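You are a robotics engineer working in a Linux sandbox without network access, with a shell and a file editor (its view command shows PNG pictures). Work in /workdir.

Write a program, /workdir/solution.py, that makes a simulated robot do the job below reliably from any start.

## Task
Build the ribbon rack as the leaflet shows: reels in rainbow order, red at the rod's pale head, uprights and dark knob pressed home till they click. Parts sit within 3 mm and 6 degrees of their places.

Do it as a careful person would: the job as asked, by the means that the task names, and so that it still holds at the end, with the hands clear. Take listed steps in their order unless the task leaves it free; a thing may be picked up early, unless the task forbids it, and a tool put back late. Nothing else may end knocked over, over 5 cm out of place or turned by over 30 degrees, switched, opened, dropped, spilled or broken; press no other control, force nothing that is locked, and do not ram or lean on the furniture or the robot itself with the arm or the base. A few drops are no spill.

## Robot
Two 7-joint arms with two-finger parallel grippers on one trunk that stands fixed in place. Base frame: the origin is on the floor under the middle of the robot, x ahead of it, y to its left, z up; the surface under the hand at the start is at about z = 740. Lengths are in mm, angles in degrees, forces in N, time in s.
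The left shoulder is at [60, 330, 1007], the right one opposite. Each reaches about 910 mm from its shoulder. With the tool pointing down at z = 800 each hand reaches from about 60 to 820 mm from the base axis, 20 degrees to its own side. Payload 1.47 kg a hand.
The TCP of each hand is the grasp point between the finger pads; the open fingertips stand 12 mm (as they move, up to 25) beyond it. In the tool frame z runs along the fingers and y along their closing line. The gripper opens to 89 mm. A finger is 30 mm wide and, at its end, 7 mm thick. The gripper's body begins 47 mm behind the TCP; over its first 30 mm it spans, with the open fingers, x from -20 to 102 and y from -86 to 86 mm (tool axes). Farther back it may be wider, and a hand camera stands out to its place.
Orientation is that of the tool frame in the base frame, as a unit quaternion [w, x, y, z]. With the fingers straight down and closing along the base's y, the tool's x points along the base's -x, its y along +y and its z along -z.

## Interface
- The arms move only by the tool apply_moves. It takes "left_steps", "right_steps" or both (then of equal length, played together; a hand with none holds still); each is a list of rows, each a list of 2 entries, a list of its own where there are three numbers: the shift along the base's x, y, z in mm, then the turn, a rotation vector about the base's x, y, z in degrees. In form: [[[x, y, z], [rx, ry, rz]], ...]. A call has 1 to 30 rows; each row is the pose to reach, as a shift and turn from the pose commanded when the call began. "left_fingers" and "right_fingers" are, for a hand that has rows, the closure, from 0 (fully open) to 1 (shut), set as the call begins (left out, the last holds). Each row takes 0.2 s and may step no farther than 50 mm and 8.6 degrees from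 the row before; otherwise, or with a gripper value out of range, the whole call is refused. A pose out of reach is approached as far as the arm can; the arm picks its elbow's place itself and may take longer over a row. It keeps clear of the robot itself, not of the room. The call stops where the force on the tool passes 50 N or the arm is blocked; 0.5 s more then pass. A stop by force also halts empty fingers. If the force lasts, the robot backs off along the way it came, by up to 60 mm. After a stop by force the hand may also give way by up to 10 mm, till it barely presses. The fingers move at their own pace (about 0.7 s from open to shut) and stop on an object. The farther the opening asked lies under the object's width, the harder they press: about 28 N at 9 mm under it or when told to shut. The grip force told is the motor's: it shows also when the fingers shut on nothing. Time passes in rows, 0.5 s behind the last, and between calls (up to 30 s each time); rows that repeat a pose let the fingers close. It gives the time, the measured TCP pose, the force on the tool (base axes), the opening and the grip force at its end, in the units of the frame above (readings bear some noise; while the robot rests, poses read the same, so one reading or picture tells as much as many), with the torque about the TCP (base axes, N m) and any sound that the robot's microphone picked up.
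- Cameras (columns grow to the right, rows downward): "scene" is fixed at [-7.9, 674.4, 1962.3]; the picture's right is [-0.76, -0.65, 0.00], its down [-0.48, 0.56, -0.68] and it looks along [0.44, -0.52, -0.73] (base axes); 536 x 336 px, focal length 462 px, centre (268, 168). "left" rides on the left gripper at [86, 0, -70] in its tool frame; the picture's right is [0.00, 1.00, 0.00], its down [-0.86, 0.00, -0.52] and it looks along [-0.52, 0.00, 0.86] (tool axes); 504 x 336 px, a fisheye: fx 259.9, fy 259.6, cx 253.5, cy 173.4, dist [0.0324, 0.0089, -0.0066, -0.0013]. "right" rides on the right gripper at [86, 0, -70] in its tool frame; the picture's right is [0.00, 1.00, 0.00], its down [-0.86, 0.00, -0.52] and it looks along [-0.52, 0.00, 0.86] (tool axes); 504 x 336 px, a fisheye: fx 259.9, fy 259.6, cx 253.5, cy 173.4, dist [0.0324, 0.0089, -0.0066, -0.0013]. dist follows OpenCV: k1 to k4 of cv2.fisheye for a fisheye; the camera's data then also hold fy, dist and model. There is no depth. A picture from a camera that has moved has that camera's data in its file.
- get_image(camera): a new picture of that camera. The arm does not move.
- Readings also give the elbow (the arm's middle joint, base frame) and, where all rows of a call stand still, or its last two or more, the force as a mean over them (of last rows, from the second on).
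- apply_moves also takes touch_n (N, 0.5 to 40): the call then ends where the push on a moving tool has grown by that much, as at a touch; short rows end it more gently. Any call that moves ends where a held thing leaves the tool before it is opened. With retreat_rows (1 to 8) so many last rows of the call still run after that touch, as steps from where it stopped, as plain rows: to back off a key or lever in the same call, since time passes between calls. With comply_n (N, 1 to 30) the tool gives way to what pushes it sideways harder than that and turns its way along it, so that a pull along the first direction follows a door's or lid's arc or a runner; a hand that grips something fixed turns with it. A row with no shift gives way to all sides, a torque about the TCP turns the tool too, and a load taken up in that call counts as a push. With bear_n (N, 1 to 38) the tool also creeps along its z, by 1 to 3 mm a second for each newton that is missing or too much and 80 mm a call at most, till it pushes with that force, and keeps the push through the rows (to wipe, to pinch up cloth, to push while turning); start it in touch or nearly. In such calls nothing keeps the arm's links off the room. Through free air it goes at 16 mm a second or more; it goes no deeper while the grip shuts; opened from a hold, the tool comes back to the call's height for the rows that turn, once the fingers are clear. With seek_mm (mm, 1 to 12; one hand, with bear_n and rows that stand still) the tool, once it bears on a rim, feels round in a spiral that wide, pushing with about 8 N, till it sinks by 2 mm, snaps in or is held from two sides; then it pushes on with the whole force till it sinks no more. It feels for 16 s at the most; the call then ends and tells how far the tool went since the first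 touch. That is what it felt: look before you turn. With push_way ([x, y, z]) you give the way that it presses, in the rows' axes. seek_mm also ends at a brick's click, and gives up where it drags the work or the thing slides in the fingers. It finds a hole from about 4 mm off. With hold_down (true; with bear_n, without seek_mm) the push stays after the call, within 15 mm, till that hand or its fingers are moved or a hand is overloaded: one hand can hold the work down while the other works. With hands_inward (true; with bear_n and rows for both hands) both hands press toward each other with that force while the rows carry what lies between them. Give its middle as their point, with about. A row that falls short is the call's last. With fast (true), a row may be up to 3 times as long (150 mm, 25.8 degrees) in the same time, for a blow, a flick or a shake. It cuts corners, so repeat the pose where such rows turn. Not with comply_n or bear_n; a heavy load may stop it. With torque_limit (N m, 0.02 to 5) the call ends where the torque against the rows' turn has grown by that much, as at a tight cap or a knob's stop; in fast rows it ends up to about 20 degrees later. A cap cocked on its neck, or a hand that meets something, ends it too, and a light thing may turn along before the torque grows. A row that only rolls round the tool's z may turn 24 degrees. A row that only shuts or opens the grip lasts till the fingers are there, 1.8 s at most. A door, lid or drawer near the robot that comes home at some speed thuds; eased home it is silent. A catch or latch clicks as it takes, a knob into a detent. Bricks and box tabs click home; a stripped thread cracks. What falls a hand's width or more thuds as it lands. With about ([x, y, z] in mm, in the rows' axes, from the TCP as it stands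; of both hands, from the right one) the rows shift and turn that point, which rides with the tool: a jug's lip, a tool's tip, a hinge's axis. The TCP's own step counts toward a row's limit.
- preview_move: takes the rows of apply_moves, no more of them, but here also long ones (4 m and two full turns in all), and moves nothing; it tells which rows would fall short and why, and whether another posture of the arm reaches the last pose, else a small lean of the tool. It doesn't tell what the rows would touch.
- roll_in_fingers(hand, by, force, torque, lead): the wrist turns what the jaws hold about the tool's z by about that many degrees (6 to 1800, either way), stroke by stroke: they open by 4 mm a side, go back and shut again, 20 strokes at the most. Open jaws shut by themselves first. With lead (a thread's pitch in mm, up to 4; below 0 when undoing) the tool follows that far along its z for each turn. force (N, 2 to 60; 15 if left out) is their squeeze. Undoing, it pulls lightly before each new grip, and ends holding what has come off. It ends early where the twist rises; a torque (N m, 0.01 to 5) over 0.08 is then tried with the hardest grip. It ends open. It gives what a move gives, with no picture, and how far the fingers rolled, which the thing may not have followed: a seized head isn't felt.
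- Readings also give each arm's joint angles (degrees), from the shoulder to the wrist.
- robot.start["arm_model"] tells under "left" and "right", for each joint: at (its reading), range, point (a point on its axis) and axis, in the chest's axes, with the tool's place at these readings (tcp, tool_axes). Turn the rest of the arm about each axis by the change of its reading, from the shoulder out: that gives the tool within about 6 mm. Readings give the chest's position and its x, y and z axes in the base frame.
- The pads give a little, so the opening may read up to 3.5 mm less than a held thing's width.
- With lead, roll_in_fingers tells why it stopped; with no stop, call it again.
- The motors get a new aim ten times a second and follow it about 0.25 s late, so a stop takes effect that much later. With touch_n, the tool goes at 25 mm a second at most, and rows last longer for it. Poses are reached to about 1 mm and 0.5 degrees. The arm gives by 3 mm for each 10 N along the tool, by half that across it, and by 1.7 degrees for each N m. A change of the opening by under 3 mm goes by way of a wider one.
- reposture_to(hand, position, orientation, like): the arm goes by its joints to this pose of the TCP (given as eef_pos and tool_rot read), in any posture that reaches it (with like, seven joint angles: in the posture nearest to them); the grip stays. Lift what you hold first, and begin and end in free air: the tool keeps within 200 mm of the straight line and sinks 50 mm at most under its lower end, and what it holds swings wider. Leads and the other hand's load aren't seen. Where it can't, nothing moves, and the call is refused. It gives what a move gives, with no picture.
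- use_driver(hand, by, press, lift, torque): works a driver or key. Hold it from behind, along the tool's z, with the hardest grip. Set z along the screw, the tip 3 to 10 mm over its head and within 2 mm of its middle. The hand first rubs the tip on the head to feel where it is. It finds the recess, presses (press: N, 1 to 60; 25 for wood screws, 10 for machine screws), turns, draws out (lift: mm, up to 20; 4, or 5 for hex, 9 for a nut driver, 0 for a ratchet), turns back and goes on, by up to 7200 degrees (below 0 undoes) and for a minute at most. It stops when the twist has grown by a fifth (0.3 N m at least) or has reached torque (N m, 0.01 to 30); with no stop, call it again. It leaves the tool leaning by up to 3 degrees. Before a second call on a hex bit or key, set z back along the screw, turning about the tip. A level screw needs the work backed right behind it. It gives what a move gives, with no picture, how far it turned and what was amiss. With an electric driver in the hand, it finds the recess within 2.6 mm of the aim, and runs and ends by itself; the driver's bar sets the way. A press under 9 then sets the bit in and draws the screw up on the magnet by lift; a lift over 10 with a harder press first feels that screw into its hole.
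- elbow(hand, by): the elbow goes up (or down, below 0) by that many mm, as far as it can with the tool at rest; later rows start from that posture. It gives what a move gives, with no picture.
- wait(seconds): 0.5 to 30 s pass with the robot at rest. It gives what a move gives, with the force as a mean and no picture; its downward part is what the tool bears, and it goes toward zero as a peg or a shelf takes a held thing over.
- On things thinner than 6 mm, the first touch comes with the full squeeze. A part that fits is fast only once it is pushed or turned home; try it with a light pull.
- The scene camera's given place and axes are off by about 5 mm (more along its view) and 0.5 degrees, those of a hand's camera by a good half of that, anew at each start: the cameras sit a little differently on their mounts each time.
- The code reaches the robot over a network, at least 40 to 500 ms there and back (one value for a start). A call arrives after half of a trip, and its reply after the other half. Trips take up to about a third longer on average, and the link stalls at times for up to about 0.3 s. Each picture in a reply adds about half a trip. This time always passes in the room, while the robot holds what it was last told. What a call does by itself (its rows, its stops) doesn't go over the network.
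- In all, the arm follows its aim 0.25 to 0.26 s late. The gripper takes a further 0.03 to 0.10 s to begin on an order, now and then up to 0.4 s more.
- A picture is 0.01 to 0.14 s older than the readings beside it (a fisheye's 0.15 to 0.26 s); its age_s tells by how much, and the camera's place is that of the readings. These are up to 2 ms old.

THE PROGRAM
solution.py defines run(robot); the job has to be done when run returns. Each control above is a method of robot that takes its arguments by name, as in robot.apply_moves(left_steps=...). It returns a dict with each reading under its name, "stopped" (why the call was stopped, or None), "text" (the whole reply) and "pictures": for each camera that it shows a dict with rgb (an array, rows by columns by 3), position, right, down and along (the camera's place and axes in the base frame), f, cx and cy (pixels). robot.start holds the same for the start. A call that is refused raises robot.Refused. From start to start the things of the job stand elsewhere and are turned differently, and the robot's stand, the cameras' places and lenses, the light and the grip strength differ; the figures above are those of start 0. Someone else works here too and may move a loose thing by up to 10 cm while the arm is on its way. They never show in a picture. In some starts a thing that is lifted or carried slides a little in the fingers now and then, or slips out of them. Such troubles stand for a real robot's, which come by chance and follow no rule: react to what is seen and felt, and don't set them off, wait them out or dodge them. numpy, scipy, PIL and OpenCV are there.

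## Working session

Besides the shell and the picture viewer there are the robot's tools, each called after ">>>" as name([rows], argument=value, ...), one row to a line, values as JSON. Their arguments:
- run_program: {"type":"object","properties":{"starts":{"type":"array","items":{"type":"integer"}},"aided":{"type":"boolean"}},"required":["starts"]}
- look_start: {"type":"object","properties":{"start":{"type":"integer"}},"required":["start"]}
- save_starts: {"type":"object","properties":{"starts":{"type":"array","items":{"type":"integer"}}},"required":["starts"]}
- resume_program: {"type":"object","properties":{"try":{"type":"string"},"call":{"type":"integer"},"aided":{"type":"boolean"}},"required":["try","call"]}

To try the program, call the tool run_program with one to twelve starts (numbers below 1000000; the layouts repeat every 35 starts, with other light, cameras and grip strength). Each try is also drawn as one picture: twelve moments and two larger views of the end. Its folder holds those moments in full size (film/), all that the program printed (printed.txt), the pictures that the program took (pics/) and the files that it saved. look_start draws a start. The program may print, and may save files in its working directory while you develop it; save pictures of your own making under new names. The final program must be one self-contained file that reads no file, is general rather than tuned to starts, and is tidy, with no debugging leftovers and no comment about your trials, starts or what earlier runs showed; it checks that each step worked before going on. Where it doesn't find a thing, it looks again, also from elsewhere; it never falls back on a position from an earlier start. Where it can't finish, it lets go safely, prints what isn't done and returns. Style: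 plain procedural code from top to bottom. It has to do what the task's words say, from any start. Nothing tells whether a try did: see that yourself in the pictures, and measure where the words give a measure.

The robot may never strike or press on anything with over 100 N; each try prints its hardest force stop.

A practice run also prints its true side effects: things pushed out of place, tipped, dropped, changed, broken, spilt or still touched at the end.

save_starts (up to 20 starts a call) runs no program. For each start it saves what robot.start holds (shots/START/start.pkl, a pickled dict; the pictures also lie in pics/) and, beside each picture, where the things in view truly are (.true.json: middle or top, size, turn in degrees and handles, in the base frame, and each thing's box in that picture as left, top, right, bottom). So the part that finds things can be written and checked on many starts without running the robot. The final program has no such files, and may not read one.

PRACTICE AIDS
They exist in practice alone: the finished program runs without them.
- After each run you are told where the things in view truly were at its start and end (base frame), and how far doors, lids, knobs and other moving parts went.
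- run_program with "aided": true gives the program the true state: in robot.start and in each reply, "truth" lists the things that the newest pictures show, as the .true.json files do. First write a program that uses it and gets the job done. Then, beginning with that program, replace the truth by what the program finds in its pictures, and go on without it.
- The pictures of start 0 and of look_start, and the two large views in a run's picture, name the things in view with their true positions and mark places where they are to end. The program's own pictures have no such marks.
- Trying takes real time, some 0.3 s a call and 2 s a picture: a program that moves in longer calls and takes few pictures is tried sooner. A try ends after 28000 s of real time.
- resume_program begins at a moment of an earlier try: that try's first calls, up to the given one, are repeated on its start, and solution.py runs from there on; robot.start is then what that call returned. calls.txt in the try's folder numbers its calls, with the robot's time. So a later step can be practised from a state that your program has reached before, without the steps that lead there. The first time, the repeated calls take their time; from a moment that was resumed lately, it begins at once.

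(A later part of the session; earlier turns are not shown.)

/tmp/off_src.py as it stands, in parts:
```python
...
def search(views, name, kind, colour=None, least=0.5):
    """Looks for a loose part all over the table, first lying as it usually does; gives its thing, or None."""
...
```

```bash
cd /workdir; for s in 136 138 145 74 137 143 147 139; do echo "$s: $(grep -c SHIFT runs/046_start$s/log.txt) shifts: $(grep SHIFT runs/046_start$s/log.txt | cut -d' ' -f3- | tr '\n' ';')"; grep -h "threaded\|pushed to" runs/046_start$s/log.txt | cut -c1-110; done; n=$(grep -n "TROUBLE knob" runs/046_start143/log.txt | head -1 | cut -d: -f1); sed -n "$((n-14)),$((n+22))p" runs/046_start143/log.txt | cut -c1-240; grep -h "routes" runs/046_*/log.txt | python3 -c "
import sys,re,numpy as np,collections
c=collections.Counter(); w=[]
for l in sys.stdin:
    m=re.search(r'routes (.*) \[(.*)\]',l); v=np.array(m[2].split(','),float); k=m[1].split()[0]; k='reel' if k not in('base','upright','rod','knob') else k
    c[k,int(v.argmin())]+=1; w.append(v.min()-v.argmin())
print(sorted(c.items())); print(np.percentile(w,[50,75,90,97,100]))"
```

```text
136: 2 shifts: red [ 6. 24.  0.] 5;green [-23. -45.   0.] -5;
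[279] threaded rod [184.03  -1.39  60.9 ] rot[-0.  -0.2 -0.3]
[294] pushed to 91.39039861764603 rod [94.62  0.15 59.4 ] rot[-0.  0.  0.]
138: 5 shifts: upright 2 [  5. -11.   0.] -3;red [-58. -55.   0.] -14;orange [-25.   1.   0.] 0;yellow [ 33. -37.   0.] -11;knob [-12.   1.   0.] 4;
[318] threaded rod [172.18   0.06  59.  ] rot[-0.2 -0.   0.3]
[333] pushed to 90.73604188145603 rod [91.47 -0.11 59.12] rot[ 0. -0.  0.]
145: 4 shifts: orange [-2. 25.  0.] 4;purple [ 16. -47.   0.] 0;rod [-9. 23.  0.] -2;knob [76. 25.  0.] 9;
[315] threaded rod [178.4   -0.4   59.83] rot[-0.   0.   0.1]
[330] pushed to 92.45812541344662 rod [90.79 -0.05 59.37] rot[ 0. -0. -0.]
74: 1 shifts: red [ -0. -50.   0.] 12;
[297] threaded rod [172.33   1.29  59.17] rot[0.1 0.1 0.1]
[312] pushed to 90.72272694680049 rod [91.26  0.33 59.47] rot[-0.  0.  0.]
137: 2 shifts: green [22. 12.  0.] -8;rod [11. -5.  0.] 1;
[276] threaded rod [179.12   0.25  60.5 ] rot[-0.2 -0.3  0.1]
[291] pushed to 91.30547470334893 rod [90.65  0.03 59.58] rot[ 0. -0. -0.]
143: 4 shifts: upright 2 [ 46. -21.   0.] -3;upright 1 [-18.  47.   0.] 8;yellow [-11.   4.   0.] 4;rod [76. 25.  0.] -14;
[320] threaded rod [168.41   0.68  59.37] rot[-0.1 -0.1  0.2]
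[335] pushed to 89.62830011905271 rod [90.48  0.05 59.46] rot[0. 0. 0.]
147: 3 shifts: red [-77.  22.   0.] -7;blue [-12.  -3.   0.] -2;purple [ -2. -12.   0.] -3;
[293] threaded rod [173.67   0.57  59.72] rot[-0.1 -0.1  0.2]
[308] pushed to 90.01069415642434 rod [90.38 -0.08 59.31] rot[-0. -0. -0.]
139: 5 shifts: upright 2 [-47.  16.   0.] 4;green [80.  6.  0.] 4;purple [ 39. -32.   0.] -8;rod [-16.  78.   0.] -15;knob [-34. -37.   0.] 3;
[297] threaded rod [177.77   0.6   59.6 ] rot[-0.1 -0.1  0.4]
[312] pushed to 92.11133278133639 rod [91.6   0.03 59.26] rot[0. 0. 0.]
[327] fit rod q 0.76 1 by [ 0.59  0.97 -0.15] [-0.03  0.   -0.17]
[334] fit base q 0.88 1 by [-0.03  0.17 -0.11] [-0.    0.    0.01]
[335] fit rod q 0.69 5 by [-0.06 -0.52 -0.04] [-0.01  0.    0.01]
[335] pushed to 89.62830011905271 rod [90.48  0.05 59.46] rot[0. 0. 0.]
[335] == saved s11
[335] plan knob 9.3 right 30
[340] fit knob q 0.69 1 by [-1.28 -1.46 -4.71] [ 0. -0. -0.]
[345] closed F[0.  2.5 2. ] T[ 0.02 -0.07  0.01] gap 30.3 [ 0.69  1.51 -0.02]
[346] routes knob [10.3, 5.2, 4.3, 3.8, 26.0, 27.0, 28.0]
[353] fit base q 0.86 1 by [-0.09  0.24  0.36] [ 0.    0.   -0.07]
[353] fit knob q 0.62 25 by [-0.18  1.36 -0.34] [ 2.9  -0.01 -0.01]
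[361]    <361 apply_moves the right tool went since the first touch: [0.1, 6.2, 0.2] | stopped in row 4 (right hand): it sank and bears again, or is held from two sides; the commanded pose is now the measured one || 
[361] press 14 knob [-104.03   -0.53   58.93] rot[0.8 2.  0.2] F[-0.4 -1.7  0.3] T[ 0.01  0.02 -0.01] gap 29.8
[362] press 22 knob [-91.05  -4.48  57.57] rot[ 0.6  2.9 -0.6] F[  0.1 -14.8   0.7] T[-0.21 -0.01  0.04] gap 29.8
[364] TROUBLE knob the knob did not click on the rod
[370] fit holder q 0.86 1 by [ 0.62 -0.18 -0.17] [ 0.04 -0.01 -0.01]
[370] fit cradle q 0.69 1 by [ 0.14 -0.28 -0.22] [-0.01  0.04 -0.01]
[370] fit base q 0.78 1 by [ 1.06  6.81 -0.44] [-0.   -0.   -0.45]
[370] routes knob [0.0, 23.0, 24.0, 25.0, 26.0, 27.0, 28.0]
[375] fit base q 0.89 1 by [0.35 0.24 0.43] [0.   0.   0.08]
[375] fit knob q 0.71 1 by [ 0.88 -2.25  0.41] [ 3.48 -0.06 -0.01]
[383]    <383 apply_moves the right tool went since the first touch: [1.7, 8.5, 0.8] | heard: snap | stopped in row 4 (right hand): it sank and bears again, or is held from two sides; the commanded pose is now the measured one || 
[383] press 14 knob [-93.16  -1.57  59.54] rot[-0.   2.7  0.9] F[-0.4 -1.3 -0.9] T[-0.09  0.01  0.02] gap 29.8
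[388] == saved s12
[395] fit base q 0.87 1 by [ 2.09  7.48 -0.61] [ 0.   -0.   -0.03]
[395] row [ 58.63  33.45   8.22 -16.97 -41.22 -66.53] eyes [array([156., 115., 186.]), array([-172.,  111.,  177.])]
[405] slid right -4.472063085691207 5.5 [ 0.37 -0.6   0.3 ] F[-0.8 -1.6 -0.1] T[0.01 0.   0.  ] gap 55.2
[412] fit base q 0.84 1 by [-0.04  0.13  0.24] [ 0.   -0.    0.02]
[412] row [ 64.76  39.77  14.73 -10.72 -41.14 -66.32] eyes [array([156., 115., 186.]), array([-163.,  109.,  176.])]
[418] slid right 1.7840077638758558 -2.0 [-0.02  0.    0.1 ] F[1.  0.6 0.5] T[ 0.01  0.03 -0.02] gap 55.3
[425] fit base q 0.84 1 by [ 0.15 -0.06 -0.25] [ 0.   -0.   -0.02]
[425] row [ 64.8   39.01  12.4  -13.18 -41.13 -66.46] eyes [array([156., 115., 186.]), array([-164.,  109.,  177.])]
[433] slid right -53.960755128517775 2.0 [-0.48  0.2  -0.  ] F[-0.3  0.8  0.4] T[ 0.    0.04 -0.02] gap 54.9
[440] fit base q 0.85 1 by [-0.12  0.01  0.07] [ 0. -0.  0.]
[440] row [ 64.73  39.18  12.47 -13.18 -38.8  -64.36] eyes [array([156., 115., 186.]), array([-163.,  109.,  177.])]
[440] == saved s13
[443] fit base q 0.85 1 by [ 0.02 -0.01 -0.04] [ 0. -0. -0.]
[(('base', 0), 2), (('knob', 0), 5), (('knob', 2), 3), (('knob', 3), 2), (('knob', 4), 2), (('reel', 0), 13), (('reel', 1), 1), (('reel', 2), 16), (('reel', 3), 3), (('reel', 4), 25), (('reel', 5), 1), (('rod', 0), 9), (('upright', 0), 3), (('upright', 1), 1), (('upright', 2), 14)]
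[0.    0.025 0.71  1.2   1.8  ]
```

```bash
cd /workdir && cat tools/final.sh && tools/final.sh && wc solution.py && awk '{ if (length($0)>m) m=length($0) } END {print m}' solution.py
```

```text
#!/bin/bash
# final build: no development lines
cd /workdir/src
cat a_shapes.py b_vision.py c_arm.py d_track.py e_grasp.py f_job.py g_run.py | grep -v '#dev$' | sed 's/#final //' > ../solution.py
cd ..; python3 -m py_compile solution.py; rm -rf __pycache__
grep -n 'note(\|dev_\|#dev\|open(' solution.py; wc -l solution.py
python3 - <<'PY'
import ast,re
s=open('/workdir/solution.py').read()
t=ast.parse(s)
names=[n.name for n in t.body if isinstance(n,ast.FunctionDef)]+[x.id for n in t.body if isinstance(n,ast.Assign) for tg in n.targets for x in ast.walk(tg) if isinstance(x,ast.Name)]
for n in names:
    if len(re.findall(r'\b'+n+r'\b',s))<2: print('unused',n)
print('longest line',max(map(len,s.splitlines())))
PY
2015 solution.py
unused run
longest line 160
 2015 12928 97524 solution.py
160
```

```bash
cd /workdir && cp solution.py /tmp/solution_047.py && cp -r src /tmp/src_bak7 && grep -n '#' solution.py | head -80; grep -n 'truth\|import' solution.py
```

```text
20:PLATE_TOP = 20.0        # heights above the foot of the rack's base
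22:SLOT_X = 85.0           # from the middle of the base to each upright
24:ROD_LENGTH = 194.5      # from under the head to the end of the brass tip
27:WORLD = {}              # name -> thing: its kind, its colour and its pose
28:ROBOT = {}              # the link, the last readings and what is known of each hand
35:# ---------------------------------------------------------------- poses
90:# ---------------------------------------------------------------- solids
209:# ---------------------------------------------------------------- edges, as points with tangents
274:# ---------------------------------------------------------------- pictures
276:# Hue and its tolerance in the plane of log(red/green) and log(green/blue); least and most strength.
280:FREE = (30, 30, 30, 20, 20, 20)             # how far a fit may shift and turn a thing, along its own axes
282:PINCHED = (8, 2, 8, 0.1, 5, 0.1)            # along the tool's axes: what flat pads leave free
372:# ---------------------------------------------------------------- fitting shapes to pictures
477:# ---------------------------------------------------------------- finding things
683:# ---------------------------------------------------------------- the arms' postures
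795:# ---------------------------------------------------------------- moving
886:    wanted = np.minimum(45, 11 + away / 2)      # more on the way, for the load may slide in the fingers
1031:# ---------------------------------------------------------------- keeping track of the things
1033:# Where the hands stand to look over the table: how far ahead, how far aside and how much tilted.
1305:# ---------------------------------------------------------------- taking and carrying parts
1428:    held[1, 3] = inverse(grip)[1, 3]    # the fingers bring the part to their middle
1588:# ---------------------------------------------------------------- the steps of the leaflet
1590:HEAD_X = SLOT_X + 6                 # where the rod's head meets its upright
1591:MOUTH_X = HEAD_X + ROD_LENGTH       # where the head is as the tip comes to the first hole
1593:LAST_FREE_X = 14.0                  # a reel set down farther on would bring the hand's camera on the near upright
1783:    measure_rack(look(*HANDS))      # the rod may have pushed the rack along
1887:    beyond = np.median(colours[steps > 20], 0) if 0 <= RAINBOW.index(name) - side < 6 else (1, 1)   # the next reel, or wood
1953:# ---------------------------------------------------------------- the job
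7:import cv2
8:import numpy as np
9:from scipy import ndimage
10:from scipy.spatial.transform import Rotation
```

>>> run_program(starts=[148,149,150,151,152,153,154,155,156,157,158,159])

```text
start 148: the program ran to its end; ended at 690 s after 391 calls; force stops 0; side effects: none; picture: runs/047_start148/film.png
truly, at the start (base frame, mm): ribbon rack base middle [663.0, 50.0, 769.0], turned -90.0 degrees; ribbon rod middle [552.0, 261.0, 774.0], turned 0.0 degrees; red ribbon reel middle [592.0, -231.0, 761.0], turned -50.0 degrees; orange ribbon reel middle [538.0, 10.0, 761.0], turned -90.0 degrees; yellow ribbon reel middle [723.0, -150.0, 761.0], turned -90.0 degrees; green ribbon reel middle [444.0, -153.0, 758.0], turned -148.0 degrees; blue ribbon reel middle [718.0, -272.0, 761.0], turned 27.0 degrees; purple ribbon reel middle [607.0, -136.0, 761.0], turned 118.0 degrees; walnut upright middle [723.0, 328.0, 790.0], turned -90.0 degrees; walnut upright middle [723.0, 272.0, 790.0], turned -90.0 degrees; walnut end knob middle [496.0, -62.0, 758.0], turned -173.0 degrees; rod cradle middle [553.0, 270.0, 762.0], turned -90.0 degrees; grey project board middle [623.0, 50.0, 744.0], turned -90.0 degrees
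truly, at the end (base frame, mm): ribbon rack base middle [666.0, 57.0, 769.0], turned -90.0 degrees; ribbon rod middle [666.0, 61.0, 808.0], turned 0.0 degrees; red ribbon reel middle [666.0, 121.0, 808.0], turned -180.0 degrees; orange ribbon reel middle [666.0, 96.0, 808.0], turned -180.0 degrees; yellow ribbon reel middle [666.0, 70.0, 808.0], turned -180.0 degrees; green ribbon reel middle [666.0, 45.0, 808.0], turned 0.0 degrees; blue ribbon reel middle [666.0, 17.0, 808.0], turned 0.0 degrees; purple ribbon reel middle [666.0, -8.0, 808.0], turned 0.0 degrees; walnut upright middle [666.0, 142.0, 792.0], turned -90.0 degrees; walnut upright middle [666.0, -28.0, 792.0], turned -90.0 degrees; walnut end knob middle [666.0, -43.0, 808.0], turned -180.0 degrees; rod cradle middle [551.0, 270.0, 762.0], turned -90.0 degrees; pink baby t-shirt middle [677.0, -446.0, 773.0]
Trouble with the orange: the orange is not where it was
The ribbon rack is built.

start 149: the program ran to its end; ended at 606 s after 358 calls; force stops 0; side effects: none; picture: runs/047_start149/film.png
truly, at the start (base frame, mm): ribbon rack base middle [445.0, 246.0, 766.0], turned 89.0 degrees; ribbon rod middle [552.0, 261.0, 774.0], turned 0.0 degrees; red ribbon reel middle [609.0, -271.0, 761.0], turned -91.0 degrees; orange ribbon reel middle [565.0, 24.0, 761.0], turned 75.0 degrees; yellow ribbon reel middle [727.0, -112.0, 761.0], turned 76.0 degrees; green ribbon reel middle [524.0, -202.0, 761.0], turned 31.0 degrees; blue ribbon reel middle [767.0, -293.0, 761.0], turned -113.0 degrees; purple ribbon reel middle [628.0, -140.0, 761.0], turned -90.0 degrees; walnut upright middle [723.0, 328.0, 790.0], turned -90.0 degrees; walnut upright middle [723.0,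 272.0, 790.0], turned -90.0 degrees; walnut end knob middle [499.0, -54.0, 758.0], turned -131.0 degrees; rod cradle middle [553.0, 270.0, 762.0], turned -90.0 degrees; grey project board middle [623.0, 50.0, 744.0], turned -90.0 degrees; upright holder middle [723.0, 300.0, 758.0], turned -90.0 degrees
truly, at the end (base frame, mm): ribbon rack base middle [688.0, 79.0, 769.0], turned 90.0 degrees; ribbon rod middle [688.0, 82.0, 808.0], turned 0.0 degrees; red ribbon reel middle [688.0, 142.0, 808.0], turned -180.0 degrees; orange ribbon reel middle [688.0, 117.0, 808.0], turned 0.0 degrees; yellow ribbon reel middle [688.0, 92.0, 808.0], turned -180.0 degrees; green ribbon reel middle [688.0, 67.0, 808.0], turned 0.0 degrees; blue ribbon reel middle [689.0, 38.0, 808.0], turned -180.0 degrees; purple ribbon reel middle [689.0, 13.0, 808.0], turned -180.0 degrees; walnut upright middle [688.0, 164.0, 792.0], turned -90.0 degrees; walnut upright middle [689.0, -6.0, 792.0], turned -90.0 degrees; walnut end knob middle [689.0, -22.0, 808.0], turned -180.0 degrees; rod cradle middle [552.0, 270.0, 762.0], turned -90.0 degrees; pink baby t-shirt middle [677.0, -446.0, 773.0]
The ribbon rack is built.

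start 150: the program ran to its end; ended at 560 s after 359 calls; force stops 0; side effects: none; picture: runs/047_start150/film.png
truly, at the start (base frame, mm): ribbon rack base middle [663.0, 50.0, 769.0], turned -90.0 degrees; ribbon rod middle [552.0, 261.0, 774.0], turned 0.0 degrees; red ribbon reel middle [626.0, -345.0, 752.0], turned 90.0 degrees; orange ribbon reel middle [572.0, 5.0, 761.0], turned 12.0 degrees; yellow ribbon reel middle [719.0, -136.0, 761.0], turned 38.0 degrees; green ribbon reel middle [509.0, -228.0, 761.0], turned -133.0 degrees; blue ribbon reel middle [800.0, -296.0, 758.0], turned -44.0 degrees; purple ribbon reel middle [628.0, -140.0, 761.0], turned -90.0 degrees; walnut upright middle [723.0, 328.0, 790.0], turned -90.0 degrees; walnut upright middle [723.0, 272.0, 790.0], turned -90.0 degrees; walnut end knob middle [560.0, -64.0, 758.0], turned 56.0 degrees; rod cradle middle [553.0, 270.0, 762.0], turned -90.0 degrees; grey project board middle [623.0, 50.0, 744.0], turned -90.0 degrees
truly, at the end (base frame, mm): ribbon rack base middle [665.0, 51.0, 769.0], turned -90.0 degrees; ribbon rod middle [665.0, 54.0, 808.0], turned 0.0 degrees; red ribbon reel middle [665.0, 115.0, 808.0], turned 0.0 degrees; orange ribbon reel middle [665.0, 90.0, 808.0], turned 0.0 degrees; yellow ribbon reel middle [665.0, 65.0, 808.0], turned -180.0 degrees; green ribbon reel middle [665.0, 37.0, 808.0], turned -180.0 degrees; blue ribbon reel middle [665.0, 12.0, 808.0], turned -180.0 degrees; purple ribbon reel middle [665.0, -13.0, 808.0], turned -180.0 degrees; walnut upright middle [665.0, 136.0, 792.0], turned -90.0 degrees; walnut upright middle [665.0, -34.0, 792.0], turned -90.0 degrees; walnut end knob middle [665.0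, -51.0, 808.0], turned 0.0 degrees; rod cradle middle [553.0, 270.0, 762.0], turned -90.0 degrees; pink baby t-shirt middle [677.0, -446.0, 773.0]
The ribbon rack is built.

start 151: the program ran to its end; ended at 736 s after 423 calls; force stops 0; side effects: none; picture: runs/047_start151/film.png
truly, at the start (base frame, mm): ribbon rack base middle [690.0, 78.0, 769.0], turned 92.0 degrees; ribbon rod middle [552.0, 261.0, 774.0], turned 0.0 degrees; red ribbon reel middle [634.0, -241.0, 761.0], turned -130.0 degrees; orange ribbon reel middle [571.0, 35.0, 761.0], turned 148.0 degrees; yellow ribbon reel middle [723.0, -150.0, 761.0], turned -90.0 degrees; green ribbon reel middle [528.0, -211.0, 761.0], turned -106.0 degrees; blue ribbon reel middle [847.0, -269.0, 752.0], turned -73.0 degrees; purple ribbon reel middle [628.0, -140.0, 761.0], turned -90.0 degrees; walnut upright middle [723.0, 328.0, 790.0], turned -90.0 degrees; walnut upright middle [723.0, 272.0, 790.0], turned -90.0 degrees; walnut end knob middle [500.0, -71.0, 758.0], turned -157.0 degrees; yellow baby t-shirt middle [676.0, 554.0, 772.0]
truly, at the end (base frame, mm): ribbon rack base middle [692.0, 85.0, 769.0], turned 92.0 degrees; ribbon rod middle [692.0, 88.0, 808.0], turned 2.0 degrees; red ribbon reel middle [690.0, 148.0, 808.0], turned -178.0 degrees; orange ribbon reel middle [691.0, 123.0, 808.0], turned 2.0 degrees; yellow ribbon reel middle [692.0, 98.0, 808.0], turned -178.0 degrees; green ribbon reel middle [692.0, 73.0, 808.0], turned -178.0 degrees; blue ribbon reel middle [694.0, 45.0, 808.0], turned -178.0 degrees; purple ribbon reel middle [695.0, 20.0, 808.0], turned -178.0 degrees; walnut upright middle [689.0, 170.0, 792.0], turned -88.0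 degrees; walnut upright middle [695.0, 0.0, 792.0], turned -88.0 degrees; walnut end knob middle [696.0, -16.0, 808.0], turned -178.0 degrees; rod cradle middle [553.0, 270.0, 762.0], turned -90.0 degrees; pink baby t-shirt middle [677.0, -447.0, 773.0]
Trouble with the blue: the fingers met something on the way to the blue
Trouble with the knob: the knob left the fingers
The ribbon rack is built.

start 152: the program ran to its end; ended at 652 s after 369 calls; force stops 0; side effects: none; picture: runs/047_start152/film.png
truly, at the start (base frame, mm): ribbon rack base middle [663.0, 50.0, 769.0], turned -90.0 degrees; ribbon rod middle [552.0, 261.0, 774.0], turned 0.0 degrees; red ribbon reel middle [591.0, -327.0, 758.0], turned -140.0 degrees; orange ribbon reel middle [574.0, 6.0, 761.0], turned -84.0 degrees; yellow ribbon reel middle [723.0, -150.0, 761.0], turned -90.0 degrees; green ribbon reel middle [455.0, -207.0, 760.0], turned 133.0 degrees; blue ribbon reel middle [676.0, -275.0, 761.0], turned 9.0 degrees; purple ribbon reel middle [631.0, -120.0, 761.0], turned -73.0 degrees; walnut upright middle [723.0, 328.0, 790.0], turned -90.0 degrees; walnut upright middle [723.0, 272.0, 790.0], turned -90.0 degrees; walnut end knob middle [472.0, -76.0, 758.0], turned 122.0 degrees; rod cradle middle [553.0, 270.0, 762.0], turned -90.0 degrees; grey project board middle [623.0, 50.0, 744.0], turned -90.0 degrees; upright holder middle [723.0, 300.0, 758.0], turned -90.0 degrees
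truly, at the end (base frame, mm): ribbon rack base middle [665.0, 52.0, 769.0], turned -90.0 degrees; ribbon rod middle [665.0, 56.0, 808.0], turned 0.0 degrees; red ribbon reel middle [665.0, 116.0, 808.0], turned -180.0 degrees; orange ribbon reel middle [665.0, 91.0, 808.0], turned -180.0 degrees; yellow ribbon reel middle [665.0, 66.0, 808.0], turned -180.0 degrees; green ribbon reel middle [665.0, 38.0, 808.0], turned -180.0 degrees; blue ribbon reel middle [666.0, 13.0, 808.0], turned 0.0 degrees; purple ribbon reel middle [666.0, -12.0, 808.0], turned 0.0 degrees; walnut upright middle [665.0, 137.0, 792.0], turned -90.0 degrees; walnut upright middle [666.0, -33.0, 792.0], turned -90.0 degrees; walnut end knob middle [666.0, -49.0, 808.0], turned -180.0 degrees; rod cradle middle [553.0, 270.0, 762.0], turned -90.0 degrees; pink baby t-shirt middle [677.0, -446.0, 773.0]
Trouble with the red: the red left the fingers
The ribbon rack is built.

start 153: the program ran to its end; ended at 580 s after 354 calls; force stops 0; side effects: none; picture: runs/047_start153/film.png
truly, at the start (base frame, mm): ribbon rack base middle [671.0, 88.0, 769.0], turned 71.0 degrees; ribbon rod middle [552.0, 261.0, 774.0], turned 0.0 degrees; red ribbon reel middle [663.0, -317.0, 760.0], turned -2.0 degrees; orange ribbon reel middle [454.0, 32.0, 759.0], turned -74.0 degrees; yellow ribbon reel middle [744.0, -124.0, 761.0], turned 152.0 degrees; green ribbon reel middle [528.0, -218.0, 761.0], turned 86.0 degrees; blue ribbon reel middle [751.0, -254.0, 761.0], turned 129.0 degrees; purple ribbon reel middle [628.0, -140.0, 761.0], turned -90.0 degrees; walnut upright middle [723.0, 328.0, 790.0], turned -90.0 degrees; walnut upright middle [723.0, 272.0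, 790.0], turned -90.0 degrees; walnut end knob middle [503.0, -95.0, 758.0], turned -145.0 degrees; pink baby t-shirt middle [677.0, -446.0, 773.0]; grey project board middle [623.0, 50.0, 744.0], turned -90.0 degrees; yellow baby t-shirt middle [676.0, 555.0, 772.0]; ribbon rack leaflet middle [891.0, 50.0, 873.0], turned -90.0 degrees
truly, at the end (base frame, mm): ribbon rack base middle [673.0, 88.0, 769.0], turned 72.0 degrees; ribbon rod middle [674.0, 91.0, 808.0], turned -18.0 degrees; red ribbon reel middle [693.0, 148.0, 808.0], turned -18.0 degrees; orange ribbon reel middle [685.0, 125.0, 808.0], turned 162.0 degrees; yellow ribbon reel middle [677.0, 101.0, 808.0], turned 162.0 degrees; green ribbon reel middle [669.0, 77.0, 808.0], turned -18.0 degrees; blue ribbon reel middle [661.0, 50.0, 808.0], turned 162.0 degrees; purple ribbon reel middle [653.0, 26.0, 808.0], turned 162.0 degrees; walnut upright middle [700.0, 169.0, 792.0], turned -108.0 degrees; walnut upright middle [646.0, 7.0, 792.0], turned -109.0 degrees; walnut end knob middle [641.0, -8.0, 808.0], turned 162.0 degrees; rod cradle middle [553.0, 270.0, 762.0], turned -90.0 degrees; pink baby t-shirt middle [677.0, -446.0, 773.0]
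The ribbon rack is built.

start 154: the program ran to its end; ended at 674 s after 381 calls; force stops 0; side effects: none; picture: runs/047_start154/film.png
truly, at the start (base frame, mm): ribbon rack base middle [578.0, 73.0, 769.0], turned 169.0 degrees; ribbon rod middle [552.0, 261.0, 774.0], turned 0.0 degrees; red ribbon reel middle [587.0, -255.0, 761.0], turned 62.0 degrees; orange ribbon reel middle [451.0, -58.0, 759.0], turned -171.0 degrees; yellow ribbon reel middle [722.0, -125.0, 761.0], turned 79.0 degrees; green ribbon reel middle [488.0, -200.0, 761.0], turned 140.0 degrees; blue ribbon reel middle [684.0, -255.0, 761.0], turned -114.0 degrees; purple ribbon reel middle [628.0, -140.0, 761.0], turned -90.0 degrees; walnut upright middle [723.0, 328.0, 790.0], turned -90.0 degrees; walnut upright middle [723.0, 272.0, 790.0], turned -90.0 degrees; walnut end knob middle [561.0, -101.0, 758.0], turned -122.0 degrees; rod cradle middle [553.0, 270.0, 762.0], turned -90.0 degrees; grey project board middle [623.0, 50.0, 744.0], turned -90.0 degrees; upright holder middle [723.0, 300.0, 758.0], turned -90.0 degrees
truly, at the end (base frame, mm): ribbon rack base middle [644.0, 53.0, 769.0], turned 90.0 degrees; ribbon rod middle [643.0, 57.0, 808.0], turned 0.0 degrees; red ribbon reel middle [644.0, 117.0, 808.0], turned 0.0 degrees; orange ribbon reel middle [644.0, 92.0, 808.0], turned 0.0 degrees; yellow ribbon reel middle [643.0, 66.0, 808.0], turned 0.0 degrees; green ribbon reel middle [643.0, 41.0, 808.0], turned -180.0 degrees; blue ribbon reel middle [643.0, 14.0, 808.0], turned -180.0 degrees; purple ribbon reel middle [643.0, -11.0, 808.0], turned -180.0 degrees; walnut upright middle [644.0, 138.0, 792.0], turned -90.0 degrees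; walnut upright middle [644.0, -32.0, 792.0], turned -90.0 degrees; walnut end knob middle [643.0, -47.0, 808.0], turned -180.0 degrees; rod cradle middle [551.0, 270.0, 762.0], turned -90.0 degrees; pink baby t-shirt middle [677.0, -446.0, 773.0]
The ribbon rack is built.

start 155: the program ran to its end; ended at 898 s after 404 calls; force stops 0; side effects: none; picture: runs/047_start155/film.png
truly, at the start (base frame, mm): ribbon rack base middle [663.0, 50.0, 769.0], turned -90.0 degrees; ribbon rod middle [552.0, 261.0, 774.0], turned 0.0 degrees; red ribbon reel middle [619.0, -328.0, 758.0], turned -37.0 degrees; orange ribbon reel middle [434.0, 47.0, 752.0], turned -71.0 degrees; yellow ribbon reel middle [723.0, -150.0, 761.0], turned -90.0 degrees; green ribbon reel middle [521.0, -205.0, 761.0], turned -2.0 degrees; blue ribbon reel middle [892.0, -208.0, 752.0], turned -51.0 degrees; purple ribbon reel middle [606.0, -147.0, 761.0], turned -122.0 degrees; walnut upright middle [723.0, 328.0, 790.0], turned -90.0 degrees; walnut upright middle [723.0, 272.0, 790.0], turned -90.0 degrees; walnut end knob middle [551.0, -51.0, 758.0], turned 178.0 degrees; yellow baby t-shirt middle [676.0, 555.0, 772.0]
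truly, at the end (base frame, mm): ribbon rack base middle [667.0, 54.0, 769.0], turned -90.0 degrees; ribbon rod middle [667.0, 58.0, 808.0], turned 0.0 degrees; red ribbon reel middle [667.0, 118.0, 808.0], turned 0.0 degrees; orange ribbon reel middle [667.0, 93.0, 808.0], turned -180.0 degrees; yellow ribbon reel middle [667.0, 68.0, 808.0], turned -180.0 degrees; green ribbon reel middle [667.0, 43.0, 808.0], turned 0.0 degrees; blue ribbon reel middle [667.0, 15.0, 808.0], turned -180.0 degrees; purple ribbon reel middle [667.0, -10.0, 808.0], turned -180.0 degrees; walnut upright middle [666.0, 139.0, 792.0], turned -90.0 degrees; walnut upright middle [667.0, -31.0, 792.0], turned -90.0 degrees; walnut end knob middle [667.0, -47.0, 808.0], turned -180.0 degrees; rod cradle middle [553.0, 270.0, 762.0], turned -90.0 degrees; pink baby t-shirt middle [677.0, -446.0, 773.0]
Trouble with the green: the green is not where it was
The ribbon rack is built.

start 156: the program ran to its end; ended at 556 s after 358 calls; force stops 0; side effects: none; picture: runs/047_start156/film.png
truly, at the start (base frame, mm): ribbon rack base middle [707.0, 96.0, 769.0], turned 77.0 degrees; ribbon rod middle [552.0, 311.0, 774.0], turned 0.0 degrees; red ribbon reel middle [581.0, -267.0, 760.0], turned 111.0 degrees; orange ribbon reel middle [521.0, 52.0, 761.0], turned 175.0 degrees; yellow ribbon reel middle [709.0, -121.0, 761.0], turned -64.0 degrees; green ribbon reel middle [483.0, -135.0, 761.0], turned -121.0 degrees; blue ribbon reel middle [736.0, -253.0, 761.0], turned 71.0 degrees; purple ribbon reel middle [628.0, -90.0, 761.0], turned -90.0 degrees; walnut upright middle [723.0, 378.0, 790.0], turned -90.0 degrees; walnut upright middle [723.0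, 322.0, 790.0], turned -90.0 degrees; walnut end knob middle [468.0, -54.0, 758.0], turned -7.0 degrees; grey project board middle [623.0, 100.0, 744.0], turned -90.0 degrees; rod cradle middle [553.0, 320.0, 762.0], turned -90.0 degrees; upright holder middle [723.0, 350.0, 758.0], turned -90.0 degrees
truly, at the end (base frame, mm): ribbon rack base middle [711.0, 102.0, 769.0], turned 78.0 degrees; ribbon rod middle [711.0, 106.0, 808.0], turned -12.0 degrees; red ribbon reel middle [725.0, 165.0, 808.0], turned 168.0 degrees; orange ribbon reel middle [719.0, 141.0, 808.0], turned 168.0 degrees; yellow ribbon reel middle [713.0, 115.0, 808.0], turned 168.0 degrees; green ribbon reel middle [708.0, 90.0, 808.0], turned 168.0 degrees; blue ribbon reel middle [702.0, 63.0, 808.0], turned -12.0 degrees; purple ribbon reel middle [697.0, 39.0, 808.0], turned 168.0 degrees; walnut upright middle [729.0, 185.0, 792.0], turned -102.0 degrees; walnut upright middle [692.0, 19.0, 792.0], turned -103.0 degrees; walnut end knob middle [689.0, 4.0, 808.0], turned -12.0 degrees; rod cradle middle [552.0, 320.0, 762.0], turned -90.0 degrees; pink baby t-shirt middle [677.0, -397.0, 773.0]
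The ribbon rack is built.

start 157: the program ran to its end; ended at 686 s after 382 calls; force stops 0; side effects: none; picture: runs/047_start157/film.png
truly, at the start (base frame, mm): ribbon rack base middle [654.0, 2.0, 769.0], turned 180.0 degrees; ribbon rod middle [552.0, 261.0, 774.0], turned 0.0 degrees; red ribbon reel middle [604.0, -278.0, 761.0], turned 126.0 degrees; orange ribbon reel middle [451.0, -105.0, 759.0], turned -60.0 degrees; yellow ribbon reel middle [743.0, -170.0, 761.0], turned 25.0 degrees; green ribbon reel middle [511.0, -206.0, 761.0], turned -72.0 degrees; blue ribbon reel middle [760.0, -250.0, 761.0], turned -179.0 degrees; purple ribbon reel middle [600.0, -170.0, 761.0], turned -135.0 degrees; walnut upright middle [723.0, 328.0, 790.0], turned -90.0 degrees; walnut upright middle [723.0, 272.0, 790.0], turned -90.0 degrees; walnut end knob middle [538.0, -80.0, 758.0], turned -90.0 degrees; rod cradle middle [553.0, 270.0, 762.0], turned -90.0 degrees; grey project board middle [623.0, 50.0, 744.0], turned -90.0 degrees; upright holder middle [723.0, 300.0, 758.0], turned -90.0 degrees
truly, at the end (base frame, mm): ribbon rack base middle [645.0, 56.0, 769.0], turned -90.0 degrees; ribbon rod middle [645.0, 59.0, 808.0], turned 0.0 degrees; red ribbon reel middle [645.0, 121.0, 808.0], turned 0.0 degrees; orange ribbon reel middle [645.0, 96.0, 808.0], turned 0.0 degrees; yellow ribbon reel middle [645.0, 69.0, 808.0], turned 0.0 degrees; green ribbon reel middle [645.0, 44.0, 808.0], turned -180.0 degrees; blue ribbon reel middle [645.0, 16.0, 808.0], turned 180.0 degrees; purple ribbon reel middle [645.0, -9.0, 808.0], turned 180.0 degrees; walnut upright middle [645.0, 141.0, 792.0], turned -90.0 degrees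; walnut upright middle [645.0, -29.0, 792.0], turned -90.0 degrees; walnut end knob middle [645.0, -45.0, 808.0], turned -180.0 degrees; rod cradle middle [552.0, 270.0, 762.0], turned -90.0 degrees; pink baby t-shirt middle [677.0, -446.0, 773.0]
The ribbon rack is built.

start 158: the program ran to its end; ended at 666 s after 411 calls; force stops 0; side effects: none; picture: runs/047_start158/film.png
truly, at the start (base frame, mm): ribbon rack base middle [688.0, 208.0, 769.0], turned 103.0 degrees; ribbon rod middle [552.0, 361.0, 774.0], turned 0.0 degrees; red ribbon reel middle [605.0, -233.0, 757.0], turned -62.0 degrees; orange ribbon reel middle [442.0, 66.0, 758.0], turned 16.0 degrees; yellow ribbon reel middle [724.0, -75.0, 761.0], turned 75.0 degrees; green ribbon reel middle [525.0, -97.0, 761.0], turned -173.0 degrees; blue ribbon reel middle [730.0, -222.0, 759.0], turned 65.0 degrees; purple ribbon reel middle [639.0, -17.0, 761.0], turned 99.0 degrees; walnut upright middle [723.0, 428.0, 790.0], turned -90.0 degrees; walnut upright middle [723.0, 372.0, 790.0], turned -90.0 degrees; walnut end knob middle [538.0, 20.0, 758.0], turned -90.0 degrees; rod cradle middle [553.0, 370.0, 762.0], turned -90.0 degrees; pink baby t-shirt middle [677.0, -346.0, 773.0]; grey project board middle [623.0, 150.0, 744.0], turned -90.0 degrees
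truly, at the end (base frame, mm): ribbon rack base middle [665.0, 172.0, 769.0], turned 90.0 degrees; ribbon rod middle [664.0, 175.0, 808.0], turned 0.0 degrees; red ribbon reel middle [664.0, 236.0, 808.0], turned 0.0 degrees; orange ribbon reel middle [664.0, 211.0, 808.0], turned 0.0 degrees; yellow ribbon reel middle [664.0, 184.0, 808.0], turned 0.0 degrees; green ribbon reel middle [664.0, 159.0, 808.0], turned -180.0 degrees; blue ribbon reel middle [665.0, 132.0, 808.0], turned 0.0 degrees; purple ribbon reel middle [665.0, 107.0, 808.0], turned 0.0 degrees; walnut upright middle [664.0, 257.0, 792.0], turned -90.0 degrees; walnut upright middle [665.0, 87.0, 792.0], turned -90.0 degrees; walnut end knob middle [665.0, 71.0, 808.0], turned -180.0 degrees; rod cradle middle [552.0, 370.0, 762.0], turned -91.0 degrees; pink baby t-shirt middle [677.0, -346.0, 773.0]; grey project board middle [623.0, 150.0, 744.0], turned -90.0 degrees
Trouble with the green: the green is not where it was
The ribbon rack is built.

start 159: the program ran to its end; ended at 639 s after 361 calls; force stops 0; side effects: none; picture: runs/047_start159/film.png
truly, at the start (base frame, mm): ribbon rack base middle [663.0, 50.0, 769.0], turned -90.0 degrees; ribbon rod middle [552.0, 261.0, 774.0], turned 0.0 degrees; red ribbon reel middle [618.0, -289.0, 761.0], turned -172.0 degrees; orange ribbon reel middle [566.0, 22.0, 761.0], turned -118.0 degrees; yellow ribbon reel middle [705.0, -150.0, 761.0], turned -13.0 degrees; green ribbon reel middle [518.0, -219.0, 761.0], turned -48.0 degrees; blue ribbon reel middle [772.0, -274.0, 761.0], turned 51.0 degrees; purple ribbon reel middle [628.0, -140.0, 761.0], turned -90.0 degrees; walnut upright middle [723.0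, 328.0, 790.0], turned -90.0 degrees; walnut upright middle [723.0, 272.0, 790.0], turned -90.0 degrees; walnut end knob middle [567.0, -78.0, 758.0], turned 73.0 degrees; rod cradle middle [553.0, 270.0, 762.0], turned -90.0 degrees; grey project board middle [623.0, 50.0, 744.0], turned -90.0 degrees; upright holder middle [723.0, 300.0, 758.0], turned -90.0 degrees
truly, at the end (base frame, mm): ribbon rack base middle [666.0, 56.0, 769.0], turned -90.0 degrees; ribbon rod middle [666.0, 59.0, 808.0], turned 0.0 degrees; red ribbon reel middle [666.0, 119.0, 808.0], turned -180.0 degrees; orange ribbon reel middle [666.0, 94.0, 808.0], turned -180.0 degrees; yellow ribbon reel middle [666.0, 69.0, 808.0], turned -180.0 degrees; green ribbon reel middle [666.0, 44.0, 808.0], turned 0.0 degrees; blue ribbon reel middle [666.0, 15.0, 808.0], turned 0.0 degrees; purple ribbon reel middle [666.0, -10.0, 808.0], turned -180.0 degrees; walnut upright middle [665.0, 141.0, 792.0], turned -90.0 degrees; walnut upright middle [666.0, -29.0, 792.0], turned -90.0 degrees; walnut end knob middle [666.0, -45.0, 808.0], turned 0.0 degrees; rod cradle middle [551.0, 270.0, 762.0], turned -90.0 degrees; pink baby t-shirt middle [677.0, -446.0, 773.0]
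The ribbon rack is built.
```

View /workdir/runs/047_start151/film.png

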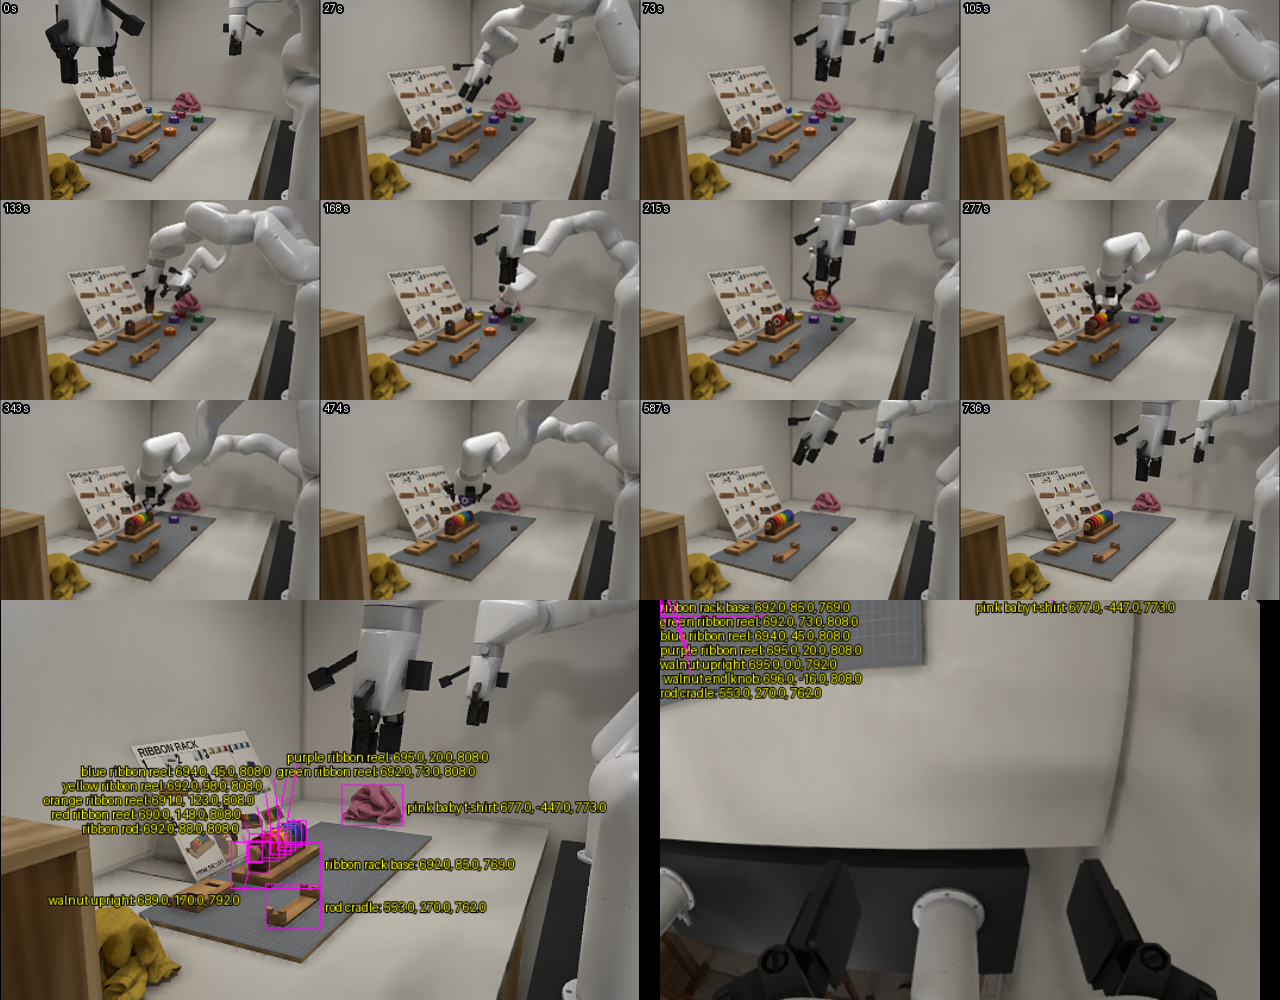

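```bash
cd /workdir; ls runs/047_start151 runs/047_start151/film; cat runs/047_start151/printed.txt; cat runs/047_start152/printed.txt
```

```text
runs/047_start151:
calls.txt
film
film.png
pics
printed.txt
solution.py

runs/047_start151/film:
00_0s.png
01_27s.png
02_73s.png
03_105s.png
04_133s.png
05_168s.png
06_215s.png
07_277s.png
08_343s.png
09_474s.png
10_587s.png
11_736s.png
Trouble with the blue: the fingers met something on the way to the blue
Trouble with the knob: the knob left the fingers
The ribbon rack is built.
Trouble with the red: the red left the fingers
The ribbon rack is built.
```

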